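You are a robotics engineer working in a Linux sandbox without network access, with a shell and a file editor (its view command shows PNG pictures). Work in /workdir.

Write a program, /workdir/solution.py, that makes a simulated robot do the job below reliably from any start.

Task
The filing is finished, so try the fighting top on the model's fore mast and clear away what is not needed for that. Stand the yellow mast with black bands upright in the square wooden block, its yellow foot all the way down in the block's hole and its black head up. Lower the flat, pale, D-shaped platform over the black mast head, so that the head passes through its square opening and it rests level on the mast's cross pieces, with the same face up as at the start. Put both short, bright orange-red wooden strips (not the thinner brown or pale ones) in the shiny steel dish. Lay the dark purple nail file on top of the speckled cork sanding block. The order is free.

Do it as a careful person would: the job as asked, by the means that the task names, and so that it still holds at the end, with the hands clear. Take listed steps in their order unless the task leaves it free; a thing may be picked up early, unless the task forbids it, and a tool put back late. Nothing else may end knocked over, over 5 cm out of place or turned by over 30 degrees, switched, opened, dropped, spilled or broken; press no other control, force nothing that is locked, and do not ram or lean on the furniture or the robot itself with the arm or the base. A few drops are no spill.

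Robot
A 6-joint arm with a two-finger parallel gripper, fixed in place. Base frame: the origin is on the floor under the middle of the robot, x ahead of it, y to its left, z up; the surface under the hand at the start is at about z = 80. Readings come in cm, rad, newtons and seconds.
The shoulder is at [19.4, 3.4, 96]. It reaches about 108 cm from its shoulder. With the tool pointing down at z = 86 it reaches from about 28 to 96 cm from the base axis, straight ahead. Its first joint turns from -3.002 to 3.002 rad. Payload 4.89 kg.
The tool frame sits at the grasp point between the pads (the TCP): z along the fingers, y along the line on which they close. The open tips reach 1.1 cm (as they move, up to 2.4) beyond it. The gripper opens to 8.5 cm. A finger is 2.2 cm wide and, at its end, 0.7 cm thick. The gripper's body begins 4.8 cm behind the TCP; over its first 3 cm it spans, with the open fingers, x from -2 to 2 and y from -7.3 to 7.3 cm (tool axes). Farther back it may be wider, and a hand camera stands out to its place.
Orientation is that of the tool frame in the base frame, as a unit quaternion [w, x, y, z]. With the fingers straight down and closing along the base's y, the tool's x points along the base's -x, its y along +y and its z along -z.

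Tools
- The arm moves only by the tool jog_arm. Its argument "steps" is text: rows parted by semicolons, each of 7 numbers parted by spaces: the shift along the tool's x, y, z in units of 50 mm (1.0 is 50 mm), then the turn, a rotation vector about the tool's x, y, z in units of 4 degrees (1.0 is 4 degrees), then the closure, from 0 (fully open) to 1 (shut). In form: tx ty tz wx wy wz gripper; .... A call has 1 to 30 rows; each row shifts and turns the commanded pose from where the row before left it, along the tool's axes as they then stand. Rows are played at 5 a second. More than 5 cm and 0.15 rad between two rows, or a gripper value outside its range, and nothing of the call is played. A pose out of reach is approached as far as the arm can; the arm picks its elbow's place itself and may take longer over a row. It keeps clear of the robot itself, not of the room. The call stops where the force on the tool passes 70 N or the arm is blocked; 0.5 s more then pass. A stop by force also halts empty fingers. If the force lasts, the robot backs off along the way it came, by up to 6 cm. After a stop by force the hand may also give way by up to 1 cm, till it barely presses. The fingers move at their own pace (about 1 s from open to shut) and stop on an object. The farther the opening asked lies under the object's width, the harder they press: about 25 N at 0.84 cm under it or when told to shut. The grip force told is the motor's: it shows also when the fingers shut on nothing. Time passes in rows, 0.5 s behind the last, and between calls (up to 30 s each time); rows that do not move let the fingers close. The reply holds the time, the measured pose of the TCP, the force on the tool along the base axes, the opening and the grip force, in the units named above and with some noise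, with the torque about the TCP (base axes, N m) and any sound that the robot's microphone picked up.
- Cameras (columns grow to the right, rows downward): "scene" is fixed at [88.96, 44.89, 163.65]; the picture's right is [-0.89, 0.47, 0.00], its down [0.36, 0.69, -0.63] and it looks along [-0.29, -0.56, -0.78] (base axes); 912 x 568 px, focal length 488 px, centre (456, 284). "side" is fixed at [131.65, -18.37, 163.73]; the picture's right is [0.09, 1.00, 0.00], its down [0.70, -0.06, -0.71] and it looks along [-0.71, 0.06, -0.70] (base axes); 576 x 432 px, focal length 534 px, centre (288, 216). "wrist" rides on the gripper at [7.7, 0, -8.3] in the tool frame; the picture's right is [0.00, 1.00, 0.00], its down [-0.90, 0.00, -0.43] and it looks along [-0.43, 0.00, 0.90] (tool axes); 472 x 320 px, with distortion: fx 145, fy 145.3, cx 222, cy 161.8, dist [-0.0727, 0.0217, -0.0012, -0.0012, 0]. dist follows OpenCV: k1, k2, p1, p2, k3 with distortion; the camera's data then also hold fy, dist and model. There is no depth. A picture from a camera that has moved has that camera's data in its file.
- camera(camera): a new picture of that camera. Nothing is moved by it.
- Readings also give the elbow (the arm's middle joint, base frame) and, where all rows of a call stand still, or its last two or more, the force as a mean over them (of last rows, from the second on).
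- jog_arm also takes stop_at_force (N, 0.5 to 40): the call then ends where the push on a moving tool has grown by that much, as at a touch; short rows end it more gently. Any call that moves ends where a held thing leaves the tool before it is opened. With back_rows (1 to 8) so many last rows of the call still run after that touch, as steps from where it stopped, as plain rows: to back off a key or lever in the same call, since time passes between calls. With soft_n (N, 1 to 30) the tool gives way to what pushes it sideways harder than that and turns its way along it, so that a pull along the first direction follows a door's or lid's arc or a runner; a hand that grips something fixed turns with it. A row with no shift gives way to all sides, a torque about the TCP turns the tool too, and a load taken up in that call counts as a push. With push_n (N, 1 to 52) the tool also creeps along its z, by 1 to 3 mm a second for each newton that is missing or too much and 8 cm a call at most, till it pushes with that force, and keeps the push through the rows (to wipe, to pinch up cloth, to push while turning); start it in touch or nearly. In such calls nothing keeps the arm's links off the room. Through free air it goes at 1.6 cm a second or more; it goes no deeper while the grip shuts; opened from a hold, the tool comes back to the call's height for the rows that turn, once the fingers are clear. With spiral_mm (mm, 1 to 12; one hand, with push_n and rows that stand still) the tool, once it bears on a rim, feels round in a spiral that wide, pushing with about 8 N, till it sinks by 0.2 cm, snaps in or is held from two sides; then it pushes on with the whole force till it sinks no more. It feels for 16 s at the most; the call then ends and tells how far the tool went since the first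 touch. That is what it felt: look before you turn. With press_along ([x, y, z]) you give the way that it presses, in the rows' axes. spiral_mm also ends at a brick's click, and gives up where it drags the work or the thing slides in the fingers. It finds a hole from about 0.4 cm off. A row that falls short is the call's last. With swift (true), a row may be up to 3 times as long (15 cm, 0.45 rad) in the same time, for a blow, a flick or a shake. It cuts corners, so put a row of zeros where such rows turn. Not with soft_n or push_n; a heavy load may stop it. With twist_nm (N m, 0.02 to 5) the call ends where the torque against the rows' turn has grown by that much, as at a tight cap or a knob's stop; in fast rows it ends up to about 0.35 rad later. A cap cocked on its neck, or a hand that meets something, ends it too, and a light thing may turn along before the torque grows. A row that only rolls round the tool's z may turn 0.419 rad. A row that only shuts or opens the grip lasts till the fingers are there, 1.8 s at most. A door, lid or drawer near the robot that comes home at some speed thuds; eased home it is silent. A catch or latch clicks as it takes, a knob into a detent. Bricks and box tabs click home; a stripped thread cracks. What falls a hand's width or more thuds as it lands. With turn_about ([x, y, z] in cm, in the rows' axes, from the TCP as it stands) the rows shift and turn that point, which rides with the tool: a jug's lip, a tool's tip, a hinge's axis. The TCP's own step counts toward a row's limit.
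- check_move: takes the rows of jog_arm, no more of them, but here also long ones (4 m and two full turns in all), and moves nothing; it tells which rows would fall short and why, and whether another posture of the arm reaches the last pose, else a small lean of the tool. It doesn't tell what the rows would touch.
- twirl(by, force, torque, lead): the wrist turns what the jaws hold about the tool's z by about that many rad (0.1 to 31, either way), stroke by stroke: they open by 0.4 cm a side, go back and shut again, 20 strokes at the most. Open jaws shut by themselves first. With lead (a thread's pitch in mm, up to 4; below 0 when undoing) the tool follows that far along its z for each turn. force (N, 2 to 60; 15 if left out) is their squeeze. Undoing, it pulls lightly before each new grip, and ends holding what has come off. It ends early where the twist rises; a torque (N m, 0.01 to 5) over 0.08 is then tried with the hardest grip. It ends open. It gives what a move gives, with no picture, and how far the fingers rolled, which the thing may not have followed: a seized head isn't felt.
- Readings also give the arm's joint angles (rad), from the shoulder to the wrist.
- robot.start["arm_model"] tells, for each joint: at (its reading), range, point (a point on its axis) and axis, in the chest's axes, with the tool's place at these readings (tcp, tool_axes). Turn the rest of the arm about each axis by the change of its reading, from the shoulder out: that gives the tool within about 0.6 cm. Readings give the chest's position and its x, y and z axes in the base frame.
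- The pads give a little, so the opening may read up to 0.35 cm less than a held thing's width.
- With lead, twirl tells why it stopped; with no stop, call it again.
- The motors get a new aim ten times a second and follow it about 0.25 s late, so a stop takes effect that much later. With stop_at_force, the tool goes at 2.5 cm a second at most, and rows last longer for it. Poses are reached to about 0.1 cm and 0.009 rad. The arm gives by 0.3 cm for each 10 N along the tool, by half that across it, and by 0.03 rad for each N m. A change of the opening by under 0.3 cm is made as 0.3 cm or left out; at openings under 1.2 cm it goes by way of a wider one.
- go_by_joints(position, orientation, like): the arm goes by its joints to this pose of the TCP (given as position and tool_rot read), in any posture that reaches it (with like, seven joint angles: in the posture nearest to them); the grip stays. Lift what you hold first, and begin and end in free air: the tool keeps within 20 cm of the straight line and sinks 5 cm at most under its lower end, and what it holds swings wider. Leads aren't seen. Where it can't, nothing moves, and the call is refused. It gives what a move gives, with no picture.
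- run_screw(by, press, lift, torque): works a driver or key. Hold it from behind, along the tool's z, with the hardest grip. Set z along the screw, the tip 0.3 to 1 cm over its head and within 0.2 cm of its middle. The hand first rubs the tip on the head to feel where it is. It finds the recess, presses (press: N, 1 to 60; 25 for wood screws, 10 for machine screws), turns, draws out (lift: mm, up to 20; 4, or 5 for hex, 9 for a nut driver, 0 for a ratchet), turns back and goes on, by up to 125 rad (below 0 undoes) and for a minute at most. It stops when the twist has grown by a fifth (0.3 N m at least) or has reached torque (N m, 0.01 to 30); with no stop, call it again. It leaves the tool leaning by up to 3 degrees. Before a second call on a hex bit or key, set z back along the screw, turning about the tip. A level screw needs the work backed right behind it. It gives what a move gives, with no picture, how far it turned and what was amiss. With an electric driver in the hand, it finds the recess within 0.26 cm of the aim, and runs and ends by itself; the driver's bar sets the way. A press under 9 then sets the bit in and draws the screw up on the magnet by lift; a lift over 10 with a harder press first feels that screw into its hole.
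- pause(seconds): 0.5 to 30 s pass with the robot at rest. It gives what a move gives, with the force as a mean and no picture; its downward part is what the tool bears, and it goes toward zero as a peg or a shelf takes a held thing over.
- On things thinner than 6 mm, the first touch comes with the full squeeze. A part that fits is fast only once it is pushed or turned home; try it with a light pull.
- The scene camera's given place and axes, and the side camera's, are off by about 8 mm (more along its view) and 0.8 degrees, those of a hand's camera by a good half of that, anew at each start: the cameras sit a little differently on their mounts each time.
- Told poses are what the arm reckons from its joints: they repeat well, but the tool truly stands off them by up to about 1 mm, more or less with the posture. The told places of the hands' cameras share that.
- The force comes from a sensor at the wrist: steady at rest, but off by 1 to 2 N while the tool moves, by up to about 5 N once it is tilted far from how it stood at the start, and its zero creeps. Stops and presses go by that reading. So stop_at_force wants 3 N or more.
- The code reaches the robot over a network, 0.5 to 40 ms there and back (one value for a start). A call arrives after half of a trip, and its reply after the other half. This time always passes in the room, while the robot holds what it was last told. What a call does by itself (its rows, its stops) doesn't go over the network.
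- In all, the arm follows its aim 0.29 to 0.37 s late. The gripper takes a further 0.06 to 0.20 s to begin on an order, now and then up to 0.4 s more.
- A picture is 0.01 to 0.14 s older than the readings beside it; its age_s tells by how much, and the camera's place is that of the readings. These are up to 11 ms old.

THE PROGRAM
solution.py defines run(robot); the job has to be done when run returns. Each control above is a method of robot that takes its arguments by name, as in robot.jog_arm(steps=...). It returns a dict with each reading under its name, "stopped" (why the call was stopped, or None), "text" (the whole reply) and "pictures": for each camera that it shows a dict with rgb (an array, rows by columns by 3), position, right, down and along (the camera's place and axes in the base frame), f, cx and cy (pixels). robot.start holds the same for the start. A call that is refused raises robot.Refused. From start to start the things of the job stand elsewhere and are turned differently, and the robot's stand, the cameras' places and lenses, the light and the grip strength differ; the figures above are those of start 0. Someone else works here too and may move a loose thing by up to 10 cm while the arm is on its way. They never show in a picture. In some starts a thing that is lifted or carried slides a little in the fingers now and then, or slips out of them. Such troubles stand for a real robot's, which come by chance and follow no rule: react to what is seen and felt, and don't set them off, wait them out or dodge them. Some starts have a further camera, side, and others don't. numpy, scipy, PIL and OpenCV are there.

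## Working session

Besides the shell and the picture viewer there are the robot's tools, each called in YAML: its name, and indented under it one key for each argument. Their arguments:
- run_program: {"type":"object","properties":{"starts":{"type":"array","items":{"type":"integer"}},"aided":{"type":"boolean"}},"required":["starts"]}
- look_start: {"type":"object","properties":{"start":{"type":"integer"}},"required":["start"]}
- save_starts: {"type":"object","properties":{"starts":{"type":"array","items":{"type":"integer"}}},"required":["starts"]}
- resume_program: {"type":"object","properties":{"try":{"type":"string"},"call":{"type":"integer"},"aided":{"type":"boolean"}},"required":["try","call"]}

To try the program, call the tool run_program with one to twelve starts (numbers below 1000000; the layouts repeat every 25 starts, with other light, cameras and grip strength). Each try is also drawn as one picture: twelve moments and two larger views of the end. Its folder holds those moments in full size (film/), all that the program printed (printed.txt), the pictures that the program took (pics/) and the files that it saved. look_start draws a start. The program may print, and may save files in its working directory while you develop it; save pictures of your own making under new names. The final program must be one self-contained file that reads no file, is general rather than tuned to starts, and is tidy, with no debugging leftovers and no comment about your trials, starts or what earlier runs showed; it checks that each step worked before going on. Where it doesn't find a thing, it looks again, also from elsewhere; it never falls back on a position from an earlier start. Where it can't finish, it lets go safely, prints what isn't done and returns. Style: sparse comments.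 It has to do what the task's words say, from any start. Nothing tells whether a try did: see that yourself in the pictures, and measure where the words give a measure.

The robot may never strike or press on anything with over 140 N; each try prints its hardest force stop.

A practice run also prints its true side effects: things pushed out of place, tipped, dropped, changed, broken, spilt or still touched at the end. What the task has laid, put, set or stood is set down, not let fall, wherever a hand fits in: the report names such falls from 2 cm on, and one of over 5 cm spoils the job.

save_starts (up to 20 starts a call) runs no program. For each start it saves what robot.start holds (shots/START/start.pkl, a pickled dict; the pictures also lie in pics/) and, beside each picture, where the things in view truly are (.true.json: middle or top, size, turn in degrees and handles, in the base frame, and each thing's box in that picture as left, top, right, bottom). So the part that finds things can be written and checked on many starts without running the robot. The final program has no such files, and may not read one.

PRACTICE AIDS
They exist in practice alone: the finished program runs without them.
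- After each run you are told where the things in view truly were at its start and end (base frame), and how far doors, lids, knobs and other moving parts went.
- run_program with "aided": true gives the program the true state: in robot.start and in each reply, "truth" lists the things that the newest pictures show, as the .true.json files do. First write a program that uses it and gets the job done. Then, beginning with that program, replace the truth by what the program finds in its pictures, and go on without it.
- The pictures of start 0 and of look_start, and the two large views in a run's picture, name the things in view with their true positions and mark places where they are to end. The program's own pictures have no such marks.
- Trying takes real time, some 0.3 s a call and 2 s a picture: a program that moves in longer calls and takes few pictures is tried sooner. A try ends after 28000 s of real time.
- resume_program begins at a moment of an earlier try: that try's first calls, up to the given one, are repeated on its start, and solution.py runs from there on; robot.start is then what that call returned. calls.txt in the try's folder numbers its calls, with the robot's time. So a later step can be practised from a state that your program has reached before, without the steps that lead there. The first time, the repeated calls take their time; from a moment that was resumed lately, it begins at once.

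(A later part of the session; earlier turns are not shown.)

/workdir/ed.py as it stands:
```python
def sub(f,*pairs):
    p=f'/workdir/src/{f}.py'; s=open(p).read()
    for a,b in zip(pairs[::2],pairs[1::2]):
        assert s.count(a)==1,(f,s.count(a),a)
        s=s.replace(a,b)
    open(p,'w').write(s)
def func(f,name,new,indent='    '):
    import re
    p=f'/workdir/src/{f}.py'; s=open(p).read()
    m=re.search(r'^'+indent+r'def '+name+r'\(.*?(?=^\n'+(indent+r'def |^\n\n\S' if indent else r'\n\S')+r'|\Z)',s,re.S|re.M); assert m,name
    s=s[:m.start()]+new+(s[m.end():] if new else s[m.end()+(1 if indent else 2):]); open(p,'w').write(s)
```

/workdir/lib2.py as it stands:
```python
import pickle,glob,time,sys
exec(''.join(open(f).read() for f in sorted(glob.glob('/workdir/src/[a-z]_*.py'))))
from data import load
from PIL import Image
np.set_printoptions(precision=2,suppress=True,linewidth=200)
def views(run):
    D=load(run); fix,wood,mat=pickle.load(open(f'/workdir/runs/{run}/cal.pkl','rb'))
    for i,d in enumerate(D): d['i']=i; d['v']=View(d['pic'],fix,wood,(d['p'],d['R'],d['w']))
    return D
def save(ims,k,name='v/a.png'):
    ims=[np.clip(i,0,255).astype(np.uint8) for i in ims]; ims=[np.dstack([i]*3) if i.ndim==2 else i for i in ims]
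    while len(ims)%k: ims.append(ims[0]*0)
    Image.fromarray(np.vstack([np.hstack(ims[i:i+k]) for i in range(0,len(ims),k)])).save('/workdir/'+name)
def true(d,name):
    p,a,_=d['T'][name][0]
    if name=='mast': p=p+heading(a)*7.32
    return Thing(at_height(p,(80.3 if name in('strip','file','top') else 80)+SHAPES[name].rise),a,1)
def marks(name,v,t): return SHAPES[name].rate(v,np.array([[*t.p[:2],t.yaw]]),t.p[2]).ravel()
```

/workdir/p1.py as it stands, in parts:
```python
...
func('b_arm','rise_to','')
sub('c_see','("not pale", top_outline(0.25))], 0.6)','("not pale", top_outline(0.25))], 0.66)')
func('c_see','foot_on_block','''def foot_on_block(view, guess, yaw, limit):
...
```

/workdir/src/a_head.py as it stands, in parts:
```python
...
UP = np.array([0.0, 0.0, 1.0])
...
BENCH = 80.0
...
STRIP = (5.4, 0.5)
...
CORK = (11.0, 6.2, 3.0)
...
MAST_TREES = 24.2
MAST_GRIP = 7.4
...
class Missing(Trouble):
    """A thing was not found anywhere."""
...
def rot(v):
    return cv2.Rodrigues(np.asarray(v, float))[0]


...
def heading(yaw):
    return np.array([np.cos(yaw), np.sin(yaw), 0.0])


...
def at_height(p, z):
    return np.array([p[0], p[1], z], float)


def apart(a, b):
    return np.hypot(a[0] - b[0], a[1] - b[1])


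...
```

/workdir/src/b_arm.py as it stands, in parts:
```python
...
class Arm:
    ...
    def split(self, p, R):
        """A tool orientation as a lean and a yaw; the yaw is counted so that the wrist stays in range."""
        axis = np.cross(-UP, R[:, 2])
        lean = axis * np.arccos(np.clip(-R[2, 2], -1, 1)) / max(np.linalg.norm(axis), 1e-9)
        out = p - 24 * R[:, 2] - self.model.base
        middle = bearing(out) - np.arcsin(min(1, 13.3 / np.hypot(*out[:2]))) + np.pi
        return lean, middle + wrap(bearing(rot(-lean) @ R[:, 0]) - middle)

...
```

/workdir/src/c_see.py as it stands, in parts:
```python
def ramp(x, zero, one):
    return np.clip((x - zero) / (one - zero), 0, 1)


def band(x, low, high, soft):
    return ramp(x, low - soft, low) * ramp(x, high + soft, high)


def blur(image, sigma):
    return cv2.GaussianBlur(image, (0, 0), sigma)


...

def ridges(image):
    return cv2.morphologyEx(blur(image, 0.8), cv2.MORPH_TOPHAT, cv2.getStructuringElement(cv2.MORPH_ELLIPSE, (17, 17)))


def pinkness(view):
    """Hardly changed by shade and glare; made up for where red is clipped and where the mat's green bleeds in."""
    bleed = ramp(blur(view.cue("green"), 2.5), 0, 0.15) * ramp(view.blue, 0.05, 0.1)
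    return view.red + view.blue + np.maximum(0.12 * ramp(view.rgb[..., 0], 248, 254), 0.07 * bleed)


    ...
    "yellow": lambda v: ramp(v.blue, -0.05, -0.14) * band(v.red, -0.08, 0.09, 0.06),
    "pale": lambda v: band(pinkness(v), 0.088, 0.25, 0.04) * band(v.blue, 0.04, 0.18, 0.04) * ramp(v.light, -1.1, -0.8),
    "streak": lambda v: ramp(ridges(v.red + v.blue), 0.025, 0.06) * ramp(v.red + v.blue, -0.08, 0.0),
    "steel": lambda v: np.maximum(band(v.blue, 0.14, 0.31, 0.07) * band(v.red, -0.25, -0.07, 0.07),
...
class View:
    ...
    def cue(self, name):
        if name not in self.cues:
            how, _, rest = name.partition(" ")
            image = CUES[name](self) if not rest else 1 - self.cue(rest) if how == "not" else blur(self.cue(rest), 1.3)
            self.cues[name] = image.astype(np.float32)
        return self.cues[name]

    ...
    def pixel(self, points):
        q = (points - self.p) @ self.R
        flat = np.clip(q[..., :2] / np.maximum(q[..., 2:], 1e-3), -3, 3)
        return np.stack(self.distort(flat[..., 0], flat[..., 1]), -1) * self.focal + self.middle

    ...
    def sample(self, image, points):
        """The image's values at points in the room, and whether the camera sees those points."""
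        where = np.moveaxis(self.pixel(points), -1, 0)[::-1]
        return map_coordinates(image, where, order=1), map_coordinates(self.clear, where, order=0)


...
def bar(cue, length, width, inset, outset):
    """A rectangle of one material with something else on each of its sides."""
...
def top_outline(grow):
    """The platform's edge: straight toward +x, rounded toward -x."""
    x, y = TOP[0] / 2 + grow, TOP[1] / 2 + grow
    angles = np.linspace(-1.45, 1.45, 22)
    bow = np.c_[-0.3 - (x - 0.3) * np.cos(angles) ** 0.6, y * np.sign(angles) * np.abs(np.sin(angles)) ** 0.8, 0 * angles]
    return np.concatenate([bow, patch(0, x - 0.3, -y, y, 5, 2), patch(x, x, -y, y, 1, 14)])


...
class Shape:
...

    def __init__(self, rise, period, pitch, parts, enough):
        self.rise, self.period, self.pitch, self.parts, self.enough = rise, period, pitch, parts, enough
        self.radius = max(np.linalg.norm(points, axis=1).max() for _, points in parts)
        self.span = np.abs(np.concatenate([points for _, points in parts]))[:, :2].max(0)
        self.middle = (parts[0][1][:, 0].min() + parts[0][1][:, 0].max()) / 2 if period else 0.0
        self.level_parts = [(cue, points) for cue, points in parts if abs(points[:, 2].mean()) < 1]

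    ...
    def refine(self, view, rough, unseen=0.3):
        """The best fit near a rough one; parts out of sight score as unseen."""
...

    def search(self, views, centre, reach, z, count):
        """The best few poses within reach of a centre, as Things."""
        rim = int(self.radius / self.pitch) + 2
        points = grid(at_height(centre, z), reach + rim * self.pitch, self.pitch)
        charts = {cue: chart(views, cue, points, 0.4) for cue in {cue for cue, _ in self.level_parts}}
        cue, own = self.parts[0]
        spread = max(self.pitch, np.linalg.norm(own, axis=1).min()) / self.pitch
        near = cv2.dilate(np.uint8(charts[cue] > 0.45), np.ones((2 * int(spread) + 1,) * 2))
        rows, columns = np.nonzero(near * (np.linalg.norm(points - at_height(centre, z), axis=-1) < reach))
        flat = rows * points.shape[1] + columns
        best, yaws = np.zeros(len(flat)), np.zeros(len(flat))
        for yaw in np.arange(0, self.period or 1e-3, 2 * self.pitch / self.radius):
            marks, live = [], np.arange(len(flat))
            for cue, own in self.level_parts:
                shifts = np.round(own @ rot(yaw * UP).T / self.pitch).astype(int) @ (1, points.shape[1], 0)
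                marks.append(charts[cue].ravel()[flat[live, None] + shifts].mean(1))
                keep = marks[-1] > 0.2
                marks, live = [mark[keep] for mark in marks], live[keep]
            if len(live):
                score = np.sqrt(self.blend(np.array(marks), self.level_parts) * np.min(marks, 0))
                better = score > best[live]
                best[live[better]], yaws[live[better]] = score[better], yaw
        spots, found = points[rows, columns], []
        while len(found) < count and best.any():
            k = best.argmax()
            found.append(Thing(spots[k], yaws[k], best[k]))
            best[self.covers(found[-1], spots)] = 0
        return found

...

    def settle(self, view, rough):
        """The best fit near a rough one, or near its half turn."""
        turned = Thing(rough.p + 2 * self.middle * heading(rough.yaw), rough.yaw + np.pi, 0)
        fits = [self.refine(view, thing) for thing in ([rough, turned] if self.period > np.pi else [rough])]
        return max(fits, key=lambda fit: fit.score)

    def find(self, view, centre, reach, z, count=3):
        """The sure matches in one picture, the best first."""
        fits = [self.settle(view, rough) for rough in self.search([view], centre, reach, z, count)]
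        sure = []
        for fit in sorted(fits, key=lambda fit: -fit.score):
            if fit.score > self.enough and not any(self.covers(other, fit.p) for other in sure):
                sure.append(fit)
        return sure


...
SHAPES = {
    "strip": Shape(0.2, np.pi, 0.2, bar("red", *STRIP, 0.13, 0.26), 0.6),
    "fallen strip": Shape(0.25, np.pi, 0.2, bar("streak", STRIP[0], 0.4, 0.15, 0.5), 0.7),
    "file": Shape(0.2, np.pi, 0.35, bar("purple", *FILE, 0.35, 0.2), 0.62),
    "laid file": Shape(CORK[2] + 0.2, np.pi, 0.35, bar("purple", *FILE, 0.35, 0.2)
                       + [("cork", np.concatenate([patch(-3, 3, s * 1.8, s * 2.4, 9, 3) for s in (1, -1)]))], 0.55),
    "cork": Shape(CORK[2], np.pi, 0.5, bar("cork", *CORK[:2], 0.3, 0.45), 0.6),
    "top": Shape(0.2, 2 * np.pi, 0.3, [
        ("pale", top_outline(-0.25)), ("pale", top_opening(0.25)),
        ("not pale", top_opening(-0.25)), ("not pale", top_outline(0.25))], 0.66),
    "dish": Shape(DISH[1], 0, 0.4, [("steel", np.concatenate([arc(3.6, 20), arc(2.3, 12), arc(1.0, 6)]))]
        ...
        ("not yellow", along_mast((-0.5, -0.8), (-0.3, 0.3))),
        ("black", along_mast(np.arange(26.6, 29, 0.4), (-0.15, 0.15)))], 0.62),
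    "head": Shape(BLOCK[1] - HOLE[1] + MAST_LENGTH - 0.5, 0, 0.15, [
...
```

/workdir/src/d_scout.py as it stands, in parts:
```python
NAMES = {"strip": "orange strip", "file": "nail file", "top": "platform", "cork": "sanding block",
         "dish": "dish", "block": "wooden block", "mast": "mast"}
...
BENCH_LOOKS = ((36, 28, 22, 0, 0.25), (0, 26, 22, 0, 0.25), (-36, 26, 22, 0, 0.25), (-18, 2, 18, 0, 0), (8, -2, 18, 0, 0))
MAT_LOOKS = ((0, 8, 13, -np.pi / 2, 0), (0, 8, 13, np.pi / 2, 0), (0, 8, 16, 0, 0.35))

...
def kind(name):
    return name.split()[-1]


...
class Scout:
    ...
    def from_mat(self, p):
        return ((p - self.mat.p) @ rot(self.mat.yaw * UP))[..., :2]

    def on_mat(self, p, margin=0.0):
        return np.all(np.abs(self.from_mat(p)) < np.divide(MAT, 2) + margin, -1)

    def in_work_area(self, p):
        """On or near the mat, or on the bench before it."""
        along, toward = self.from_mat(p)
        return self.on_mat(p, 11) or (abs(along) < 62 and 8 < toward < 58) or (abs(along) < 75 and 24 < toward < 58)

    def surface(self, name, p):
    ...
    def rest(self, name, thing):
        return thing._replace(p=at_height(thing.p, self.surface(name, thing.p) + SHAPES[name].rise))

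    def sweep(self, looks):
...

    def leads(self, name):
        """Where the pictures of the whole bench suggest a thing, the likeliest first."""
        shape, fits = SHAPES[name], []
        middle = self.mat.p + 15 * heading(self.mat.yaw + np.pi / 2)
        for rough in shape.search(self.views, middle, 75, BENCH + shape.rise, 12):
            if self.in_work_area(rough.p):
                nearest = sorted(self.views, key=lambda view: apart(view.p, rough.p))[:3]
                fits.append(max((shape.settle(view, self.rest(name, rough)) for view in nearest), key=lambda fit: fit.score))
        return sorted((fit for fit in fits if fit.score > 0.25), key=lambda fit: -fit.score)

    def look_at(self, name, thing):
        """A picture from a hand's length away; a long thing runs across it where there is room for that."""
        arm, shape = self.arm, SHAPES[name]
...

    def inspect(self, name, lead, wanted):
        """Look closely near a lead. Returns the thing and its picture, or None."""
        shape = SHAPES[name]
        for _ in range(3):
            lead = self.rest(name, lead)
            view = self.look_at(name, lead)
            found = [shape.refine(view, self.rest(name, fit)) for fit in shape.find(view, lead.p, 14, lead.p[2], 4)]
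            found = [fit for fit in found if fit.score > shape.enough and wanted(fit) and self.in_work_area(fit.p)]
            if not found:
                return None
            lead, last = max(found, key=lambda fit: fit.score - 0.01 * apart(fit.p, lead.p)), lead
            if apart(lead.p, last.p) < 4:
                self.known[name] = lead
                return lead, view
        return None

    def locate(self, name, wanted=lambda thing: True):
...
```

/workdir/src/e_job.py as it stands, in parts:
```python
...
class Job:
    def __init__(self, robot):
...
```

View /workdir/v/a.png

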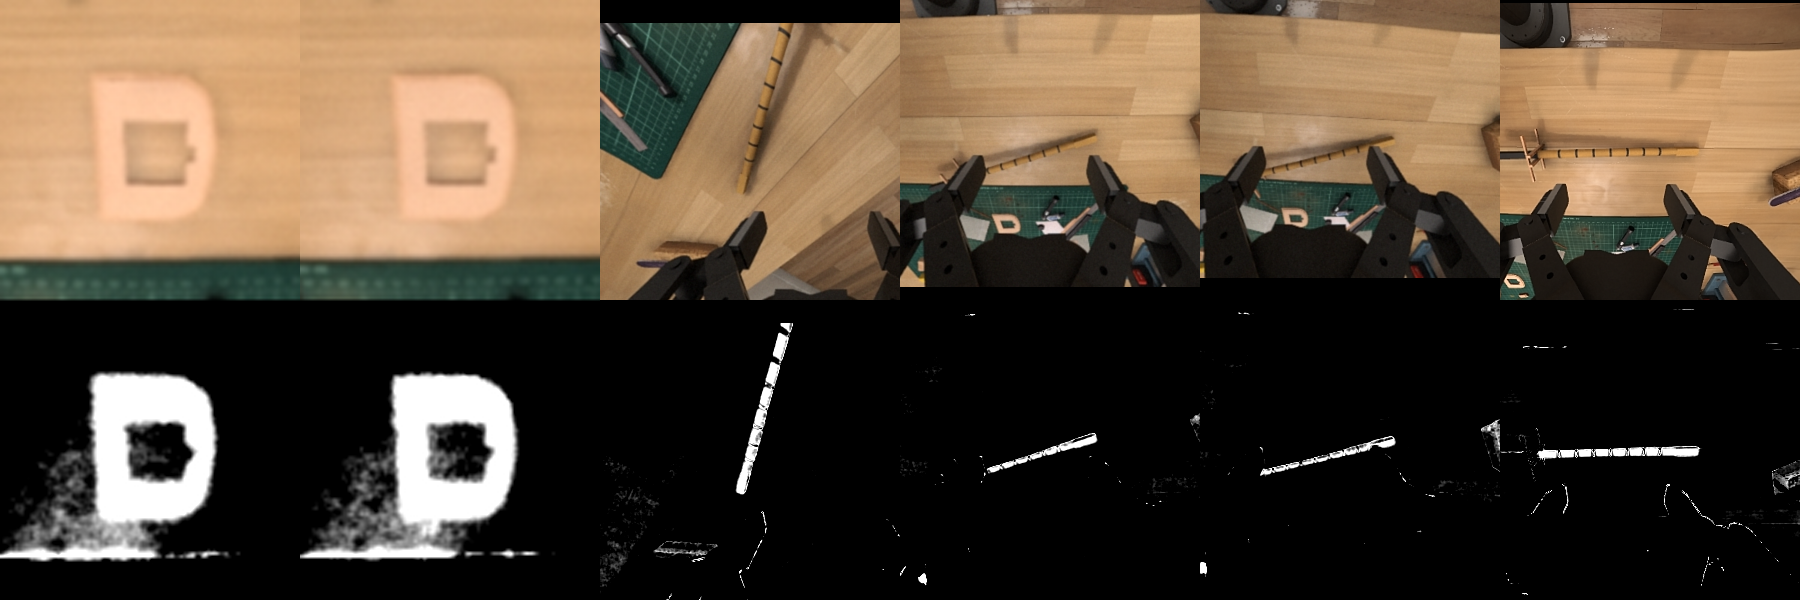

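```bash
cd /workdir && cat > t30.py <<'E'
from lib2 import *
D=views('014_start10'); d=D[33]; v=d['v']; t=true(d,'mast'); sh=SHAPES['mast']
for r in sh.search([v],t.p,14,t.p[2],4): 
    f=sh.settle(v,r); print(((r.p-t.p)@rot(t.yaw*UP))[:2],np.degrees(r.yaw-t.yaw).round(),round(r.score,2),'->',((f.p-t.p)@rot(t.yaw*UP))[:2],np.degrees(f.yaw-t.yaw).round(),marks('mast',v,f))
D=views('014_start9')
for i in(40,41,42):
  d=D[i]; v=d['v']; t=true(d,'mast')
  for r in sh.search([v],t.p,14,t.p[2],4): 
    f=sh.settle(v,r); print(i,((r.p-t.p)@rot(t.yaw*UP))[:2],np.degrees(r.yaw-t.yaw).round(),round(r.score,2),'->',((f.p-t.p)@rot(t.yaw*UP))[:2],np.degrees(f.yaw-t.yaw).round(),marks('mast',v,f))
print(sh.middle,sh.span,[len(p) for c,p in sh.level_parts])
D=views('014_start5'); d=D[41]; v=d['v']; t=true(d,'top'); t=t._replace(p=at_height(t.p,80.2))
f=SHAPES['top'].settle(v,t)
for y in (0,-2.6): print((100*v.sample(pinkness(v),f.p+np.array([(x,y,0) for x in np.arange(-4.5,4.6,0.3)])@rot(f.yaw*UP).T)[0]).round().astype(int))
E
python3 -W ignore t30.py
```

```text
[0. 0.] 0.0 0.95 -> [ 0.37 -0.06] 0.0 [0.97 0.9  0.98 0.98]
[-11.88  -0.99] 186.0 0.67 -> [-11.79  -0.48] 184.0 [0.78 0.97 0.98 0.02]
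[ 0.   -0.99] -3.0 0.59 -> [ 0.34 -0.06] 0.0 [0.97 0.9  0.98 0.98]
[-2.47  0.99] 8.0 0.55 -> [-1.56  0.31] 2.0 [0.69 0.76 0.66 0.52]
40 [-9.7  -0.23] 181.0 0.94 -> [0.08 0.02] 360.0 [0.97 0.91 0.98 0.98]
40 [6.57 0.99] 7.0 0.59 -> [6.84 0.4 ] 1.0 [0.6  0.88 0.98 0.02]
40 [-2.35  0.76] 7.0 0.55 -> [-1.    0.33] 1.0 [0.7  0.75 0.48 0.98]
40 [ 6.74 -0.89] -4.0 0.53 -> [6.9  0.11] -1.0 [0.63 0.93 0.98 0.02]
42 [-9.7  -0.23] 181.0 0.96 -> [-0.28  0.07] 360.0 [0.94 0.89 0.58 0.98]
42 [-2.35  0.76] 5.0 0.59 -> [-0.4   0.13] 0.0 [0.91 0.85 0.49 0.98]
42 [ 6.74 -0.89] -4.0 0.54 -> [6.77 0.06] -1.0 [0.63 0.92 0.98 0.02]
42 [-12.36  -1.19] 189.0 0.52 -> [-11.94  -0.27] 184.0 [0.8  0.97 0.98 0.02]
-3.6864775959063523 [21.12  0.85] [22, 28, 4]
[ 2  2  1  2  2  5  8 21 16  8  5  4  5  4  5  6  6  6  7  8 11 15 15 13  9  6  5  5  5  5  5]
[ 1  1  1  1  0  0  2  7 11 12 11 14 16 16 16 14 14 11 13 13 13 13 10 11  9  5  4  3  3  3  3]
```

```bash
cd /workdir && sed -n '224,236p' runs/014_start10/dbg.txt | cut -c1-150; sed -n '231,243p' runs/014_start9/dbg.txt | cut -c1-150; cat > t30.py <<'E'
from lib2 import *
sh=SHAPES['mast']
for run,i,c in(('014_start10',33,(71,4)),('014_start9',40,(68,2)),('014_start9',41,(68,2))):
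  D=views(run); d=D[i]; v=d['v']; t=true(d,'mast')
  for dx in (0,0.12,0.23):
    for r in sh.search([v],np.array([c[0]+dx,c[1]-dx*0.7,0]),14,t.p[2],4): 
      f=sh.settle(v,r); print(i,((r.p-t.p)@rot(t.yaw*UP))[:2],np.degrees(r.yaw-t.yaw).round(),round(r.score,2),'->',((f.p-t.p)@rot(t.yaw*UP))[:2],np.degrees(f.yaw-t.yaw).round(),marks('mast',v,f)) if r.score>0.6 else 0
E
python3 -W ignore t30.py
```

```text
 > take_mast  #140 t246
  = leads mast [71.  4.] 0.89 | [71.  4.] 0.89 | [72.  6.] 0.75 | [75. 10.] 0.30 | [61. -6.] 0.30
   .jog 141 1  t 248.2 [74.46, -48.58, 85.33] F [0.2, -0.5, -0.7] w 8.5 
   .jog 142 18  t 252.5 [66.83, 0.19, 92.1] F [0.3, -0.4, -0.1] w 8.5 
   .pic 33
   ~MOVED top [ 74.4 -48.6  80.5] -134.0 0
  = inspect mast None
   .jog 144 2  t 253.8 [64.37, -1.82, 92.1] F [0.3, 0.1, -0.2] w 8.5 
   .pic 34
   .jog 146 2  t 255.0 [66.75, 0.26, 92.09] F [0.3, -0.5, 0.1] w 8.5 
   .pic 35
  = inspect mast ([70.64  4.04 81.17] 45.1 s0.91 ERR [ 0.3  -0.07] 0.1, )
  > pick mast #147 t255
  = leads mast [68.  2.] 0.89 | [68.  2.] 0.89 | [68.  2.] 0.87 | [68.  1.] 0.73 | [ 78. -57.] 0.35
   .jog 143 12  t 267.6 [65.71, -3.25, 92.13] F [0.1, -0.4, 0.2] w 8.47 
   .pic 40
  = inspect mast None
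   .jog 145 16  t 271.7 [77.97, -50.75, 91.9] F [-0.3, -0.8, 0.5] w 8.47 
   .pic 41
  = inspect mast None
   .jog 147 15  t 275.6 [63.97, -5.82, 92.14] F [-0.1, -0.5, 0.3] w 8.51 
   .pic 42
   .jog 149 2  t 276.9 [65.74, -3.26, 92.11] F [-0.2, -0.7, 0.4] w 8.51 
   .pic 43
  = inspect mast ([68.33  1.64 81.17] 422.8 s0.90 ERR [0.24 0.01] -0.2, )
  > pick mast #150 t277
33 [-9.87 -0.35] 182.0 0.93 -> [ 0.24 -0.04] 360.0 [0.96 0.91 0.97 0.98]
33 [ 6.96 -0.85] -3.0 0.62 -> [6.91 0.05] -1.0 [0.63 0.92 0.98 0.02]
33 [ 0.06 -0.  ] 0.0 0.95 -> [ 0.36 -0.05] 0.0 [0.96 0.91 0.98 0.98]
33 [-11.82  -0.99] 186.0 0.66 -> [-11.77  -0.46] 184.0 [0.78 0.97 0.98 0.02]
33 [-9.57 -0.38] 182.0 0.92 -> [-1.56  0.09] 361.0 [0.83 0.88 0.35 0.66]
33 [ 4.78 -0.88] -3.0 0.6 -> [4.54 0.2 ] 1.0 [0.66 0.91 0.98 0.03]
40 [-9.91 -0.09] 181.0 0.94 -> [-0.06  0.03] 360.0 [0.97 0.91 0.92 0.98]
40 [-9.93 -0.23] 181.0 0.95 -> [-1.74  0.28] 361.0 [0.8  0.79 0.35 0.77]
40 [-9.64 -0.21] 181.0 0.94 -> [0.15 0.02] 360.0 [0.97 0.91 0.98 0.98]
```

```bash
cd /workdir && cat > p3.py <<'E'
from ed import *
sub('c_see','def __init__(self, rise, period, pitch, parts, enough):','def __init__(self, rise, period, pitch, parts, enough, middle=0.0):',
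'''        self.middle = (parts[0][1][:, 0].min() + parts[0][1][:, 0].max()) / 2 if period else 0.0
''','''        self.middle = middle
''','(-0.15, 0.15)))], 0.62),','(-0.15, 0.15)))], 0.62, MAST_GRIP - MAST_TREES / 2),')
E
python3 p3.py; cat > t31.py <<'E'
from lib2 import *
import os, multiprocessing as mp
names=sys.argv[1].split(',')
def job(run):
    cv2.setNumThreads(1)
    D=views(run); out=[]; seen=[]
    for d in D:
        if 'inspect' not in d['tag']: continue
        key=np.r_[d['p'],d['R'][:,0]*10]
        if any(np.linalg.norm(key-k)<2 for k in seen) and not d['seen'].keys()&{'zz'}: 
            if not any(n in d['tag'].split()[-1] for n in names): continue
        seen.append(key)
        v=d['v']; c=d['p']+11*d['R'][:,2]
        for name in names:
            sh=SHAPES[name]; z=(80.3 if name in('strip','file','top') else 80)+sh.rise
            if name not in d['T']: continue
            Ts=[p+(heading(a)*7.32 if name=='mast' else 0) for p,a,_ in d['T'][name]]
            for r in sh.search([v],c,14,z,3):
                f=sh.settle(v,r); dist=min(apart(f.p,p) for p in Ts)
                out.append((name,run,d['i'],f.score,dist,f.p,apart(f.p,c),d['tag'].split()[-1]==name))
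    return out
runs=[r for r in sorted(os.listdir('runs')) if any(r.startswith(p) for p in sys.argv[2:]) and os.path.exists(f'runs/{r}/cal.pkl')]
with mp.Pool(2) as P: R=sum(P.map(job,runs,1),[])
for name in names:
    J=sorted([r for r in R if r[0]==name and r[4]>(5 if name in('top','strip','cork','dish') else 12)],key=lambda r:-r[3])
    best={}
    for r in R:
        if r[0]==name and r[4]<1 and r[6]<5 and r[7]: best[r[1],r[2]]=max(best.get((r[1],r[2]),0),r[3])
    print(name,'n',len(best),'true low:',[(k[0][:3]+k[0][9:],k[1],round(float(s),2)) for k,s in sorted(best.items(),key=lambda x:x[1])[:8]])
    print('   junk:',[(r[1][:3]+r[1][9:],r[2],round(float(r[3]),2),r[5][:2].round().tolist()) for r in J[:7]])
E
time python3 -W ignore t31.py top,strip,cork,file,mast,dish 010 011 014
```

```text
top n 74 true low: [('0145', 41, 0.58), ('0145', 33, 0.62), ('0145', 45, 0.62), ('0115', 56, 0.66), ('0102', 46, 0.73), ('0102', 48, 0.73), ('01410', 31, 0.78), ('0105', 58, 0.83)]
   junk: [('0101', 35, 0.58, [2.0, -40.0]), ('0115', 23, 0.58, [13.0, -35.0]), ('0101', 17, 0.57, [8.0, -38.0]), ('0119', 148, 0.57, [68.0, 43.0]), ('0115', 90, 0.56, [13.0, -35.0]), ('0145', 43, 0.56, [1.0, -47.0]), ('0102', 40, 0.56, [12.0, -32.0])]
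strip n 139 true low: [('01410', 17, 0.68), ('01410', 18, 0.69), ('01410', 14, 0.7), ('0142', 13, 0.74), ('0102', 13, 0.75), ('0117', 25, 0.76), ('0112', 16, 0.76), ('0117', 80, 0.76)]
   junk: [('0119', 91, 0.63, [111.0, 10.0]), ('0118', 65, 0.53, [104.0, -6.0]), ('0106', 37, 0.53, [100.0, -3.0]), ('0148', 56, 0.53, [111.0, 2.0]), ('0106', 65, 0.53, [100.0, -3.0]), ('0106', 113, 0.52, [100.0, -3.0]), ('0118', 65, 0.52, [103.0, -6.0])]
cork n 21 true low: [('01410', 25, 0.64), ('0144', 18, 0.76), ('0104', 33, 0.77), ('0114', 34, 0.77), ('0146', 35, 0.85), ('0101', 18, 0.87), ('0116', 33, 0.89), ('0106', 38, 0.89)]
   junk: [('0105', 9, 0.52, [75.0, 17.0]), ('0114', 71, 0.5, [38.0, -25.0]), ('0105', 15, 0.48, [75.0, 17.0]), ('0102', 38, 0.48, [41.0, -27.0]), ('0144', 36, 0.48, [38.0, -25.0]), ('0114', 62, 0.46, [38.0, -25.0]), ('0114', 82, 0.45, [38.0, -25.0])]
file n 25 true low: [('0116', 43, 0.28), ('0116', 40, 0.93), ('0116', 36, 0.94), ('0115', 33, 0.94), ('0116', 38, 0.94), ('0116', 34, 0.94), ('0105', 45, 0.94), ('0117', 34, 0.94)]
   junk: []
mast n 2 true low: [('0116', 49, 0.53), ('0113', 46, 0.6)]
   junk: [('0119', 158, 0.91, [74.0, 3.0]), ('0119', 157, 0.66, [74.0, 2.0]), ('0119', 157, 0.65, [74.0, 2.0]), ('0146', 19, 0.4, [105.0, -34.0]), ('0114', 8, 0.3, [47.0, -27.0]), ('0114', 14, 0.3, [44.0, -28.0]), ('0114', 22, 0.3, [44.0, -28.0])]
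dish n 195 true low: [('0146', 53, 0.75), ('0146', 34, 0.76), ('0104', 52, 0.77), ('0142', 44, 0.77), ('0144', 17, 0.77), ('0104', 28, 0.77), ('0144', 36, 0.77), ('0104', 20, 0.78)]
   junk: [('0105', 34, 0.58, [74.0, -36.0]), ('0115', 24, 0.58, [74.0, -36.0]), ('0115', 15, 0.57, [74.0, -36.0]), ('0105', 41, 0.57, [74.0, -36.0]), ('0105', 25, 0.57, [74.0, -36.0]), ('0115', 18, 0.56, [74.0, -36.0]), ('0115', 21, 0.56, [74.0, -36.0])]
real	1m23.258s
user	2m39.070s
sys	0m4.185s
```

```bash
cd /workdir && cat > p4.py <<'E'
from ed import *
sub('c_see','''def ridges(image):
    return cv2.morphologyEx(blur(image, 0.8), cv2.MORPH_TOPHAT, cv2.getStructuringElement(cv2.MORPH_ELLIPSE, (17, 17)))
''','''def ridges(image, size, shape=cv2.MORPH_ELLIPSE):
    """How far what is narrower than size, in pixels, stands out from its surroundings."""
    return cv2.morphologyEx(blur(image, 0.8), cv2.MORPH_TOPHAT, cv2.getStructuringElement(shape, (size, size)))
''','ridges(v.red + v.blue)','ridges(v.red + v.blue, 17)',
'''    "pale": lambda v: band(pinkness(v), 0.088, 0.25, 0.04) * band(v.blue, 0.04, 0.18, 0.04) * ramp(v.light, -1.1, -0.8),
''','''    "pale": lambda v: (band(pinkness(v), 0.088, 0.25, 0.04) * band(v.blue, 0.04, 0.18, 0.04) * ramp(v.light, -1.1, -0.8)
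                       * ramp(ridges(pinkness(v), 35, cv2.MORPH_RECT), 0.04, 0.08)),
''')
E
python3 p4.py; python3 -W ignore t31.py top 010 011 014; cat > t32.py <<'E'
from lib2 import *
ims=[]
for run,i,name,size in(('014_start10',25,'cork',60),('014_start4',18,'cork',60),('014_start10',17,'strip',30),('014_start2',13,'strip',30),('011_start6',43,'file',80),('014_start5',41,'top',50)):
    d=views(run)[i]; v=d['v']; c=d['p']+11*d['R'][:,2]
    d['T'][name].sort(key=lambda t:apart(t[0],c)); t=true(d,name); f=SHAPES[name].settle(v,t); print(run,i,d['T'][name][0],marks(name,v,f))
    x,y=v.pixel(t.p).astype(int); im=np.pad(v.rgb,((size,size),(size,size),(0,0)))[y:y+2*size,x:x+2*size]
    cu=np.pad(v.cue(SHAPES[name].parts[0][0]),size)[y:y+2*size,x:x+2*size]
    ims.append(cv2.resize(np.vstack([im,np.dstack([cu*255]*3)]),(300,600),interpolation=cv2.INTER_CUBIC))
save(ims,6)
E
python3 -W ignore t32.py
```

```text
top n 74 true low: [('0145', 45, 0.37), ('0145', 41, 0.45), ('0105', 60, 0.65), ('0145', 33, 0.67), ('0102', 46, 0.7), ('0102', 48, 0.71), ('0105', 58, 0.75), ('0115', 56, 0.77)]
   junk: [('0106', 38, 0.58, [74.0, 3.0]), ('0106', 28, 0.45, [115.0, -8.0]), ('0102', 28, 0.44, [87.0, -19.0]), ('0102', 30, 0.44, [88.0, -15.0]), ('0106', 38, 0.43, [78.0, 5.0]), ('0149', 34, 0.41, [66.0, -8.0]), ('0119', 158, 0.4, [72.0, -17.0])]
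014_start10 25 (array([93.1, 21.5, 81.5]), np.float64(1.3439035240356338), 0) [0.95 0.63 0.86 0.98 0.98]
014_start4 18 (array([83. , 10.5, 81.5]), np.float64(0.8203047484373349), 0) [0.95 0.97 0.77 0.92 0.98]
014_start10 17 (array([ 62.2, -45. ,  80.5]), np.float64(0.47123889803846897), 0) [0.68 0.98 0.98 0.98 0.98]
014_start2 13 (array([ 84.4, -41.1,  80.5]), np.float64(0.4886921905584123), 0) [0.74 0.98 0.98 0.98 0.98]
011_start6 43 (array([75.4, 15.9, 83.2]), np.float64(1.3264502315156905), 0) [0.86 0.84 0.98 0.28 0.98]
014_start5 41 (array([75.8, -8.8, 80.2]), np.float64(-2.3736477827122884), 0) [0.46 0.89 0.98 0.93]
```

View /workdir/v/a.png

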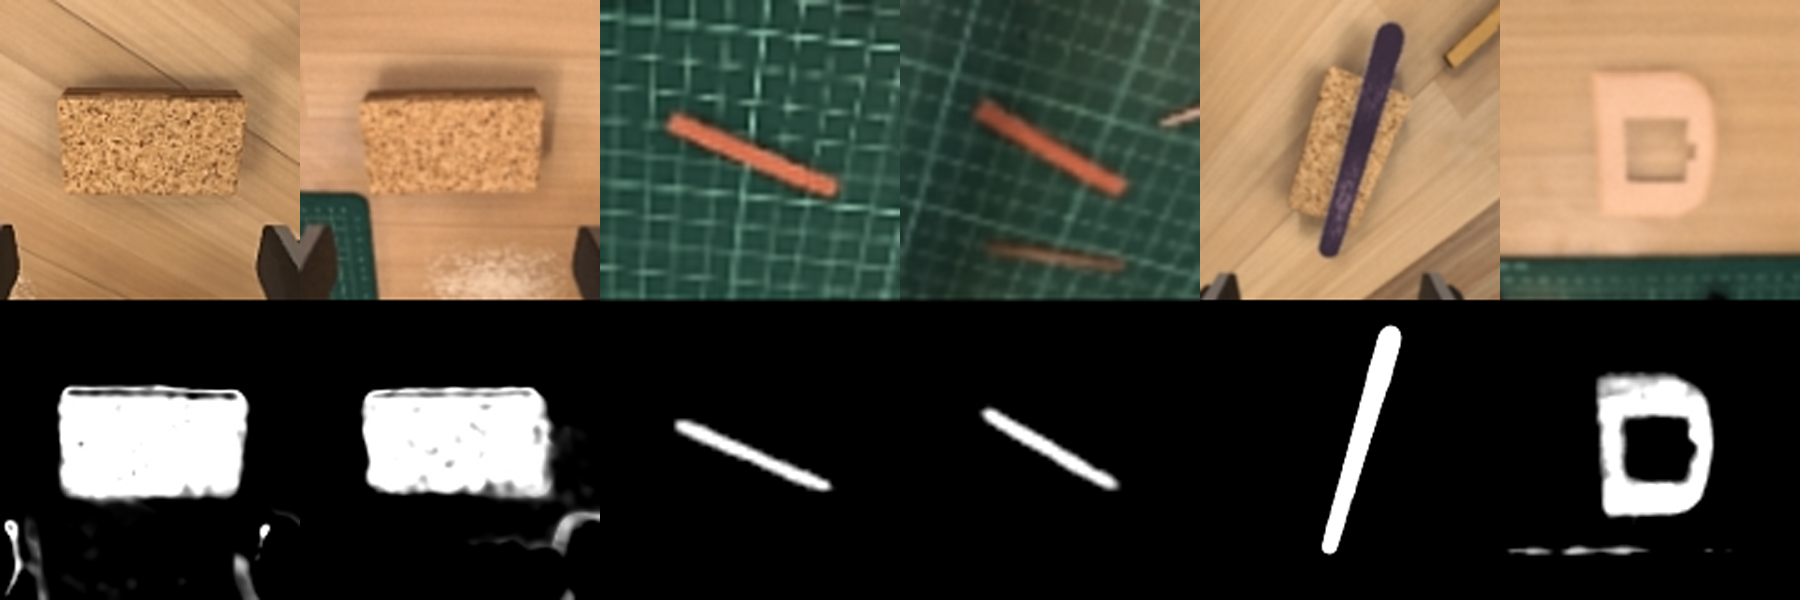

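```bash
cd /workdir && cat > p5.py <<'E'
from ed import *
sub('c_see','cv2.MORPH_RECT), 0.04, 0.08))','cv2.MORPH_RECT), 0.025, 0.058))',
'bar("red", *STRIP, 0.13, 0.26)','bar("red", *STRIP, 0.19, 0.26)','bar("cork", *CORK[:2], 0.3, 0.45)','bar("cork", *CORK[:2], 0.25, 0.8)',
'top_outline(0.25))], 0.66)','top_outline(0.25))], 0.6)',
'''    def search(self, views, centre, reach, z, count):
        """The best few poses within reach of a centre, as Things."""''','''    def search(self, views, centre, reach, z, count, allowed=lambda points: True):
        """The best few poses within reach of a centre, as Things."""''',
'charts[cue] > 0.45','charts[cue] > 0.3',
'np.nonzero(near * (np.linalg.norm(points - at_height(centre, z), axis=-1) < reach))','np.nonzero(near * allowed(points) * (np.linalg.norm(points - at_height(centre, z), axis=-1) < reach))',
'def settle(self, view, rough):','def settle(self, view, rough, unseen=0.3):','fits = [self.refine(view, thing) for thing in','fits = [self.refine(view, thing, unseen) for thing in',
'def find(self, view, centre, reach, z, count=3):','def find(self, view, centre, reach, z, count=3, unseen=0.3):','fits = [self.settle(view, rough) for rough in self.search','fits = [self.settle(view, rough, unseen) for rough in self.search')
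sub('d_scout','''MAT_LOOKS =''','''CLOSE_LOOKS = ([(along, 30, 15, 0, 0) for along in (46, 23, 0, -23, -46)]
               + [(along * way, toward, 14, 0, 0) for toward, way in ((8, 1), (-10, -1)) for along in (-22, 0, 22)])
MAT_LOOKS =''',
'''        along, toward = self.from_mat(p)
        return self.on_mat(p, 11) or (abs(along) < 62 and 8 < toward < 58) or (abs(along) < 75 and 24 < toward < 58)
''','''        along, toward = np.moveaxis(self.from_mat(p), -1, 0)
        return self.on_mat(p, 11) | ((8 < toward) & (toward < 58) & (np.abs(along) < np.where(toward > 24, 75, 62)))
''')
func('d_scout','leads','''    def leads(self, name):
        """Where the pictures of the whole bench suggest a thing, the likeliest first."""
        shape, fits, leads = SHAPES[name], [], []
        middle = self.mat.p + 15 * heading(self.mat.yaw + np.pi / 2)
        for rough in shape.search(self.views, middle, 75, BENCH + shape.rise, 10, self.in_work_area):
            nearest = sorted(self.views, key=lambda view: apart(view.p, rough.p))[:3]
            fits += [shape.settle(view, self.rest(name, rough)) for view in nearest]
        for fit in sorted(fits, key=lambda fit: -fit.score):
            if fit.score > 0.25 and all(apart(fit.p, lead.p) > 6 for lead in leads):
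                leads.append(fit)
        return leads
''')
func('d_scout','inspect','''    def inspect(self, name, lead, wanted):
        """Look closely near a lead, and again where it shows off-centre or in part. Returns the thing and its picture."""
        shape = SHAPES[name]
        for _ in range(3):
            lead = self.rest(name, lead)
            view = self.look_at(name, lead)
            glimpses = shape.find(view, lead.p, 14, lead.p[2], 4, shape.enough + 0.05)
            fits = [shape.refine(view, self.rest(name, fit)) for fit in glimpses if wanted(fit) and self.in_work_area(fit.p)]
            if not fits:
                return None
            lead, last = max(fits, key=lambda fit: fit.score - 0.01 * apart(fit.p, lead.p)), lead
            if lead.score > shape.enough and apart(lead.p, last.p) < 4:
                self.known[name] = lead
                return lead, view
        return None
''')
func('d_scout','locate','''    def hunches(self, name, wanted):
        """Where to look for a thing: where it was last, then where old, new and closer pictures suggest."""
        if name in self.known and wanted(self.known[name]):
            yield self.known[name]
        for looks, count in (((), 2), (BENCH_LOOKS, 3), (CLOSE_LOOKS, 4)):
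            self.views = self.sweep(looks) or self.views
            yield from itertools.islice(filter(wanted, self.leads(name)), count)

    def locate(self, name, wanted=lambda thing: True):
        """A thing and a close picture of it."""
        for lead in self.hunches(name, wanted):
            with suppress(Blocked):
                if found := self.inspect(name, lead, wanted):
                    return found
        raise Missing(f"the {NAMES[kind(name)]} was not found")
''')
E
python3 p5.py; cat t17.py; python3 -W ignore t31.py top,strip,cork 010 011 014
```

```text
from lib2 import *
import sys
from multiprocessing import Pool
class A: pass
def one(run):
    D=views(run); fix,wood,mat=pickle.load(open(f'runs/{run}/cal.pkl','rb'))
    s=Scout(A()); s.fix,s.wood,s.mat=fix,wood,Thing(*mat)
    n=next(i for i,d in enumerate(D) if 'sweep' not in d['tag'])
    s.views=[d['v'] for d in D[:n]][:11]; out=[]
    for name in NAMES_:
        T=D[n-1]['T'].get(name) or D[-1]['T'].get(name)
        if not T: continue
        L=s.leads(name); ps=[t[0]+(heading(t[1])*7.32 if name=='mast' else 0) for t in T]
        r=[next((k for k,l in enumerate(L) if apart(l.p,p)<3),None) for p in ps]
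        junk=max([l.score for k,l in enumerate(L) if min(apart(l.p,p) for p in ps)>3] or [0])
        out.append(f"{name} "+','.join('--' if k is None else f'{k}:{L[k].score:.2f}' for k in r)+f'/{junk:.2f}')
    return run+' '+'  '.join(out)
NAMES_=sys.argv[1].split(',') if sys.argv[1]!='all' else 'strip file top cork dish block mast'.split()
if __name__=='__main__':
    cv2.setNumThreads(1)
    runs=sorted(p.split('/')[1] for a in sys.argv[2:] for p in glob.glob(f'runs/{a}*/cal.pkl'))
    for l in Pool(8).map(one,runs): print(l)
top n 74 true low: [('0145', 45, 0.69), ('0102', 46, 0.73), ('0145', 41, 0.73), ('0102', 48, 0.73), ('01410', 31, 0.78), ('0105', 60, 0.82), ('0105', 58, 0.82), ('0145', 33, 0.86)]
   junk: [('0106', 38, 0.56, [73.0, 4.0]), ('0106', 38, 0.54, [77.0, 1.0]), ('0101', 8, 0.48, [3.0, -39.0]), ('0149', 34, 0.48, [62.0, -4.0]), ('0114', 83, 0.47, [95.0, 3.0]), ('0106', 28, 0.46, [115.0, -8.0]), ('0114', 91, 0.44, [95.0, 2.0])]
strip n 139 true low: [('01410', 17, 0.81), ('01410', 18, 0.82), ('01410', 14, 0.83), ('0142', 13, 0.83), ('0112', 16, 0.83), ('0102', 13, 0.84), ('0117', 61, 0.85), ('0117', 64, 0.85)]
   junk: [('0119', 82, 0.66, [112.0, 11.0]), ('0119', 91, 0.62, [111.0, 10.0]), ('0117', 70, 0.61, [112.0, 4.0]), ('0119', 127, 0.58, [111.0, 10.0]), ('0118', 59, 0.54, [104.0, -6.0]), ('0118', 78, 0.54, [104.0, -6.0]), ('0148', 20, 0.54, [104.0, -6.0])]
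cork n 21 true low: [('0113', 39, 0.88), ('0117', 33, 0.88), ('0143', 18, 0.89), ('0115', 32, 0.89), ('0145', 18, 0.89), ('0105', 44, 0.9), ('0106', 38, 0.91), ('0101', 18, 0.91)]
   junk: [('0105', 9, 0.54, [75.0, 18.0]), ('0102', 38, 0.47, [41.0, -27.0]), ('0102', 38, 0.44, [36.0, -27.0]), ('0102', 25, 0.43, [78.0, 2.0]), ('0119', 8, 0.42, [22.0, -51.0]), ('0149', 8, 0.42, [22.0, -51.0]), ('0102', 46, 0.4, [79.0, 2.0])]
```

```bash
cd /workdir && python3 - <<'E'
from ed import *
sub('c_see','0.19, 0.26), 0.6)','0.19, 0.26), 0.71)','0.25, 0.8), 0.6)','0.25, 0.8), 0.68)')
E
sed -i 's/Pool(8)/Pool(2)/' t17.py; time python3 -W ignore t17.py all 010 011 014 | cut -c1-200; cat > t33.py <<'E'
from lib2 import *
ims=[]
for run,i,name,p in(('011_start9',82,'strip',(112,11)),('011_start8',59,'strip',(104,-6)),('010_start6',38,'top',(73,4)),('010_start5',9,'cork',(75,18))):
    d=views(run)[i]; v=d['v']; size=50
    x,y=v.pixel(at_height(p,80.5)).astype(int); im=np.pad(v.rgb,((size,size),(size,size),(0,0)))[y:y+2*size,x:x+2*size]
    cu=np.pad(v.cue(SHAPES[name].parts[0][0]),size)[y:y+2*size,x:x+2*size]
    ims.append(cv2.resize(np.vstack([im,np.dstack([cu*255]*3)]),(250,500),interpolation=cv2.INTER_CUBIC))
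save(ims,4)
E
python3 -W ignore t33.py
```

```text
010_start1 strip 0:0.92,1:0.89/0.54  file 0:0.96/0.30  top 0:0.97/0.49  cork 0:0.91/0.55  dish 0:0.76/0.30  block 0:0.91/0.47  mast 0:0.89/0.30
010_start2 strip 0:0.87,--/0.53  file 0:0.96/0.30  top 0:0.97/0.37  cork 0:0.85/0.39  dish 0:0.95/0.44  block 0:0.97/0.61  mast 0:0.89/0.30
010_start3 strip 1:0.79,0:0.96/0.54  file 0:0.96/0.30  top 0:0.97/0.54  cork 0:0.89/0.30  dish 0:0.92/0.39  block 0:0.92/0.51  mast 0:0.94/0.30
010_start4 strip 1:0.73,0:0.90/0.56  file 0:0.95/0.30  top 0:0.97/0.50  cork 0:0.94/0.39  dish 0:0.86/0.43  block 0:0.93/0.54  mast 0:0.90/0.30
010_start5 strip 1:0.69,0:0.95/0.47  file 0:0.95/0.51  top 0:0.96/0.32  cork 0:0.90/0.30  dish 0:0.66/0.37  block 0:0.71/0.30  mast 0:0.92/0.30
010_start6 strip 1:0.93,0:0.95/0.47  file 0:0.95/0.30  top 0:0.97/0.57  cork 0:0.90/0.33  dish 0:0.94/0.44  block 0:0.84/0.50  mast 0:0.91/0.30
011_start2 strip 0:0.88,--/0.54  file 0:0.95/0.30  top 0:0.97/0.37  cork 0:0.86/0.30  dish 0:0.95/0.47  block 0:0.95/0.52  mast 0:0.89/0.30
011_start3 strip 1:0.77,0:0.95/0.51  file 0:0.95/0.30  top 0:0.97/0.31  cork 0:0.90/0.30  dish 0:0.91/0.39  block 0:0.91/0.48  mast 0:0.94/0.30
011_start4 strip 1:0.72,0:0.90/0.51  file 0:0.95/0.48  top 0:0.96/0.48  cork 0:0.93/0.39  dish 0:0.87/0.49  block 0:0.85/0.52  mast 0:0.91/0.30
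011_start5 strip 1:0.68,0:0.94/0.49  file 0:0.95/0.61  top 0:0.96/0.31  cork 0:0.90/0.30  dish 0:0.66/0.37  block 0:0.72/0.30  mast 0:0.93/0.30
011_start6 strip 1:0.94,0:0.95/0.52  file 0:0.95/0.30  top 0:0.96/0.56  cork 0:0.92/0.31  dish 0:0.94/0.45  block 0:0.85/0.36  mast 0:0.90/0.30
011_start7 strip 0:0.90,2:0.53/0.54  file 0:0.95/0.30  top 0:0.93/0.65  cork 0:0.90/0.39  dish 0:0.93/0.30  block 0:0.86/0.50  mast 0:0.90/0.30
011_start8 strip 1:0.58,0:0.94/0.54  file 0:0.96/0.30  top 0:0.97/0.41  cork 0:0.92/0.40  dish 0:0.96/0.38  block 0:0.94/0.52  mast 0:0.89/0.30
011_start9 strip 0:0.97,1:0.95/0.54  file 0:0.95/0.62  top 0:0.97/0.52  cork 0:0.93/0.53  dish 0:0.93/0.38  block 0:0.92/0.50  mast 0:0.90/0.30
014_start10 strip 1:0.89,0:0.91/0.51  file 0:0.95/0.30  top 0:0.94/0.50  cork 0:0.94/0.51  dish 0:0.95/0.39  block 0:0.97/0.49  mast 0:0.89/0.30
014_start2 strip 0:0.88,--/0.54  file 0:0.95/0.30  top 0:0.97/0.37  cork 0:0.86/0.39  dish 0:0.94/0.37  block 0:0.92/0.48  mast 0:0.90/0.30
014_start3 strip 1:0.79,0:0.95/0.49  file 0:0.95/0.30  top 0:0.97/0.48  cork 0:0.89/0.30  dish 0:0.91/0.39  block 0:0.89/0.48  mast 0:0.93/0.30
014_start4 strip 1:0.74,0:0.90/0.53  file 0:0.95/0.45  top 0:0.97/0.53  cork 0:0.93/0.40  dish 0:0.87/0.38  block 0:0.83/0.54  mast 0:0.91/0.30
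014_start5 strip 1:0.68,0:0.95/0.50  file 0:0.95/0.52  top 0:0.96/0.38  cork 0:0.90/0.30  dish 0:0.67/0.38  block 0:0.72/0.30  mast 0:0.93/0.30
014_start6 strip 1:0.93,0:0.95/0.49  file 0:0.95/0.30  top 0:0.97/0.56  cork 0:0.89/0.33  dish 0:0.93/0.45  block 0:0.79/0.34  mast 0:0.90/0.30
014_start8 strip 1:0.58,0:0.94/0.55  file 0:0.96/0.30  top 0:0.97/0.41  cork 0:0.92/0.39  dish 0:0.97/0.39  block 0:0.93/0.47  mast 0:0.91/0.30
014_start9 strip 0:0.97,1:0.95/0.53  file 0:0.96/0.61  top 0:0.97/0.49  cork 0:0.93/0.53  dish 0:0.93/0.39  block 0:0.88/0.49  mast 0:0.90/0.30
real	1m44.010s
user	3m6.434s
sys	0m3.638s
```

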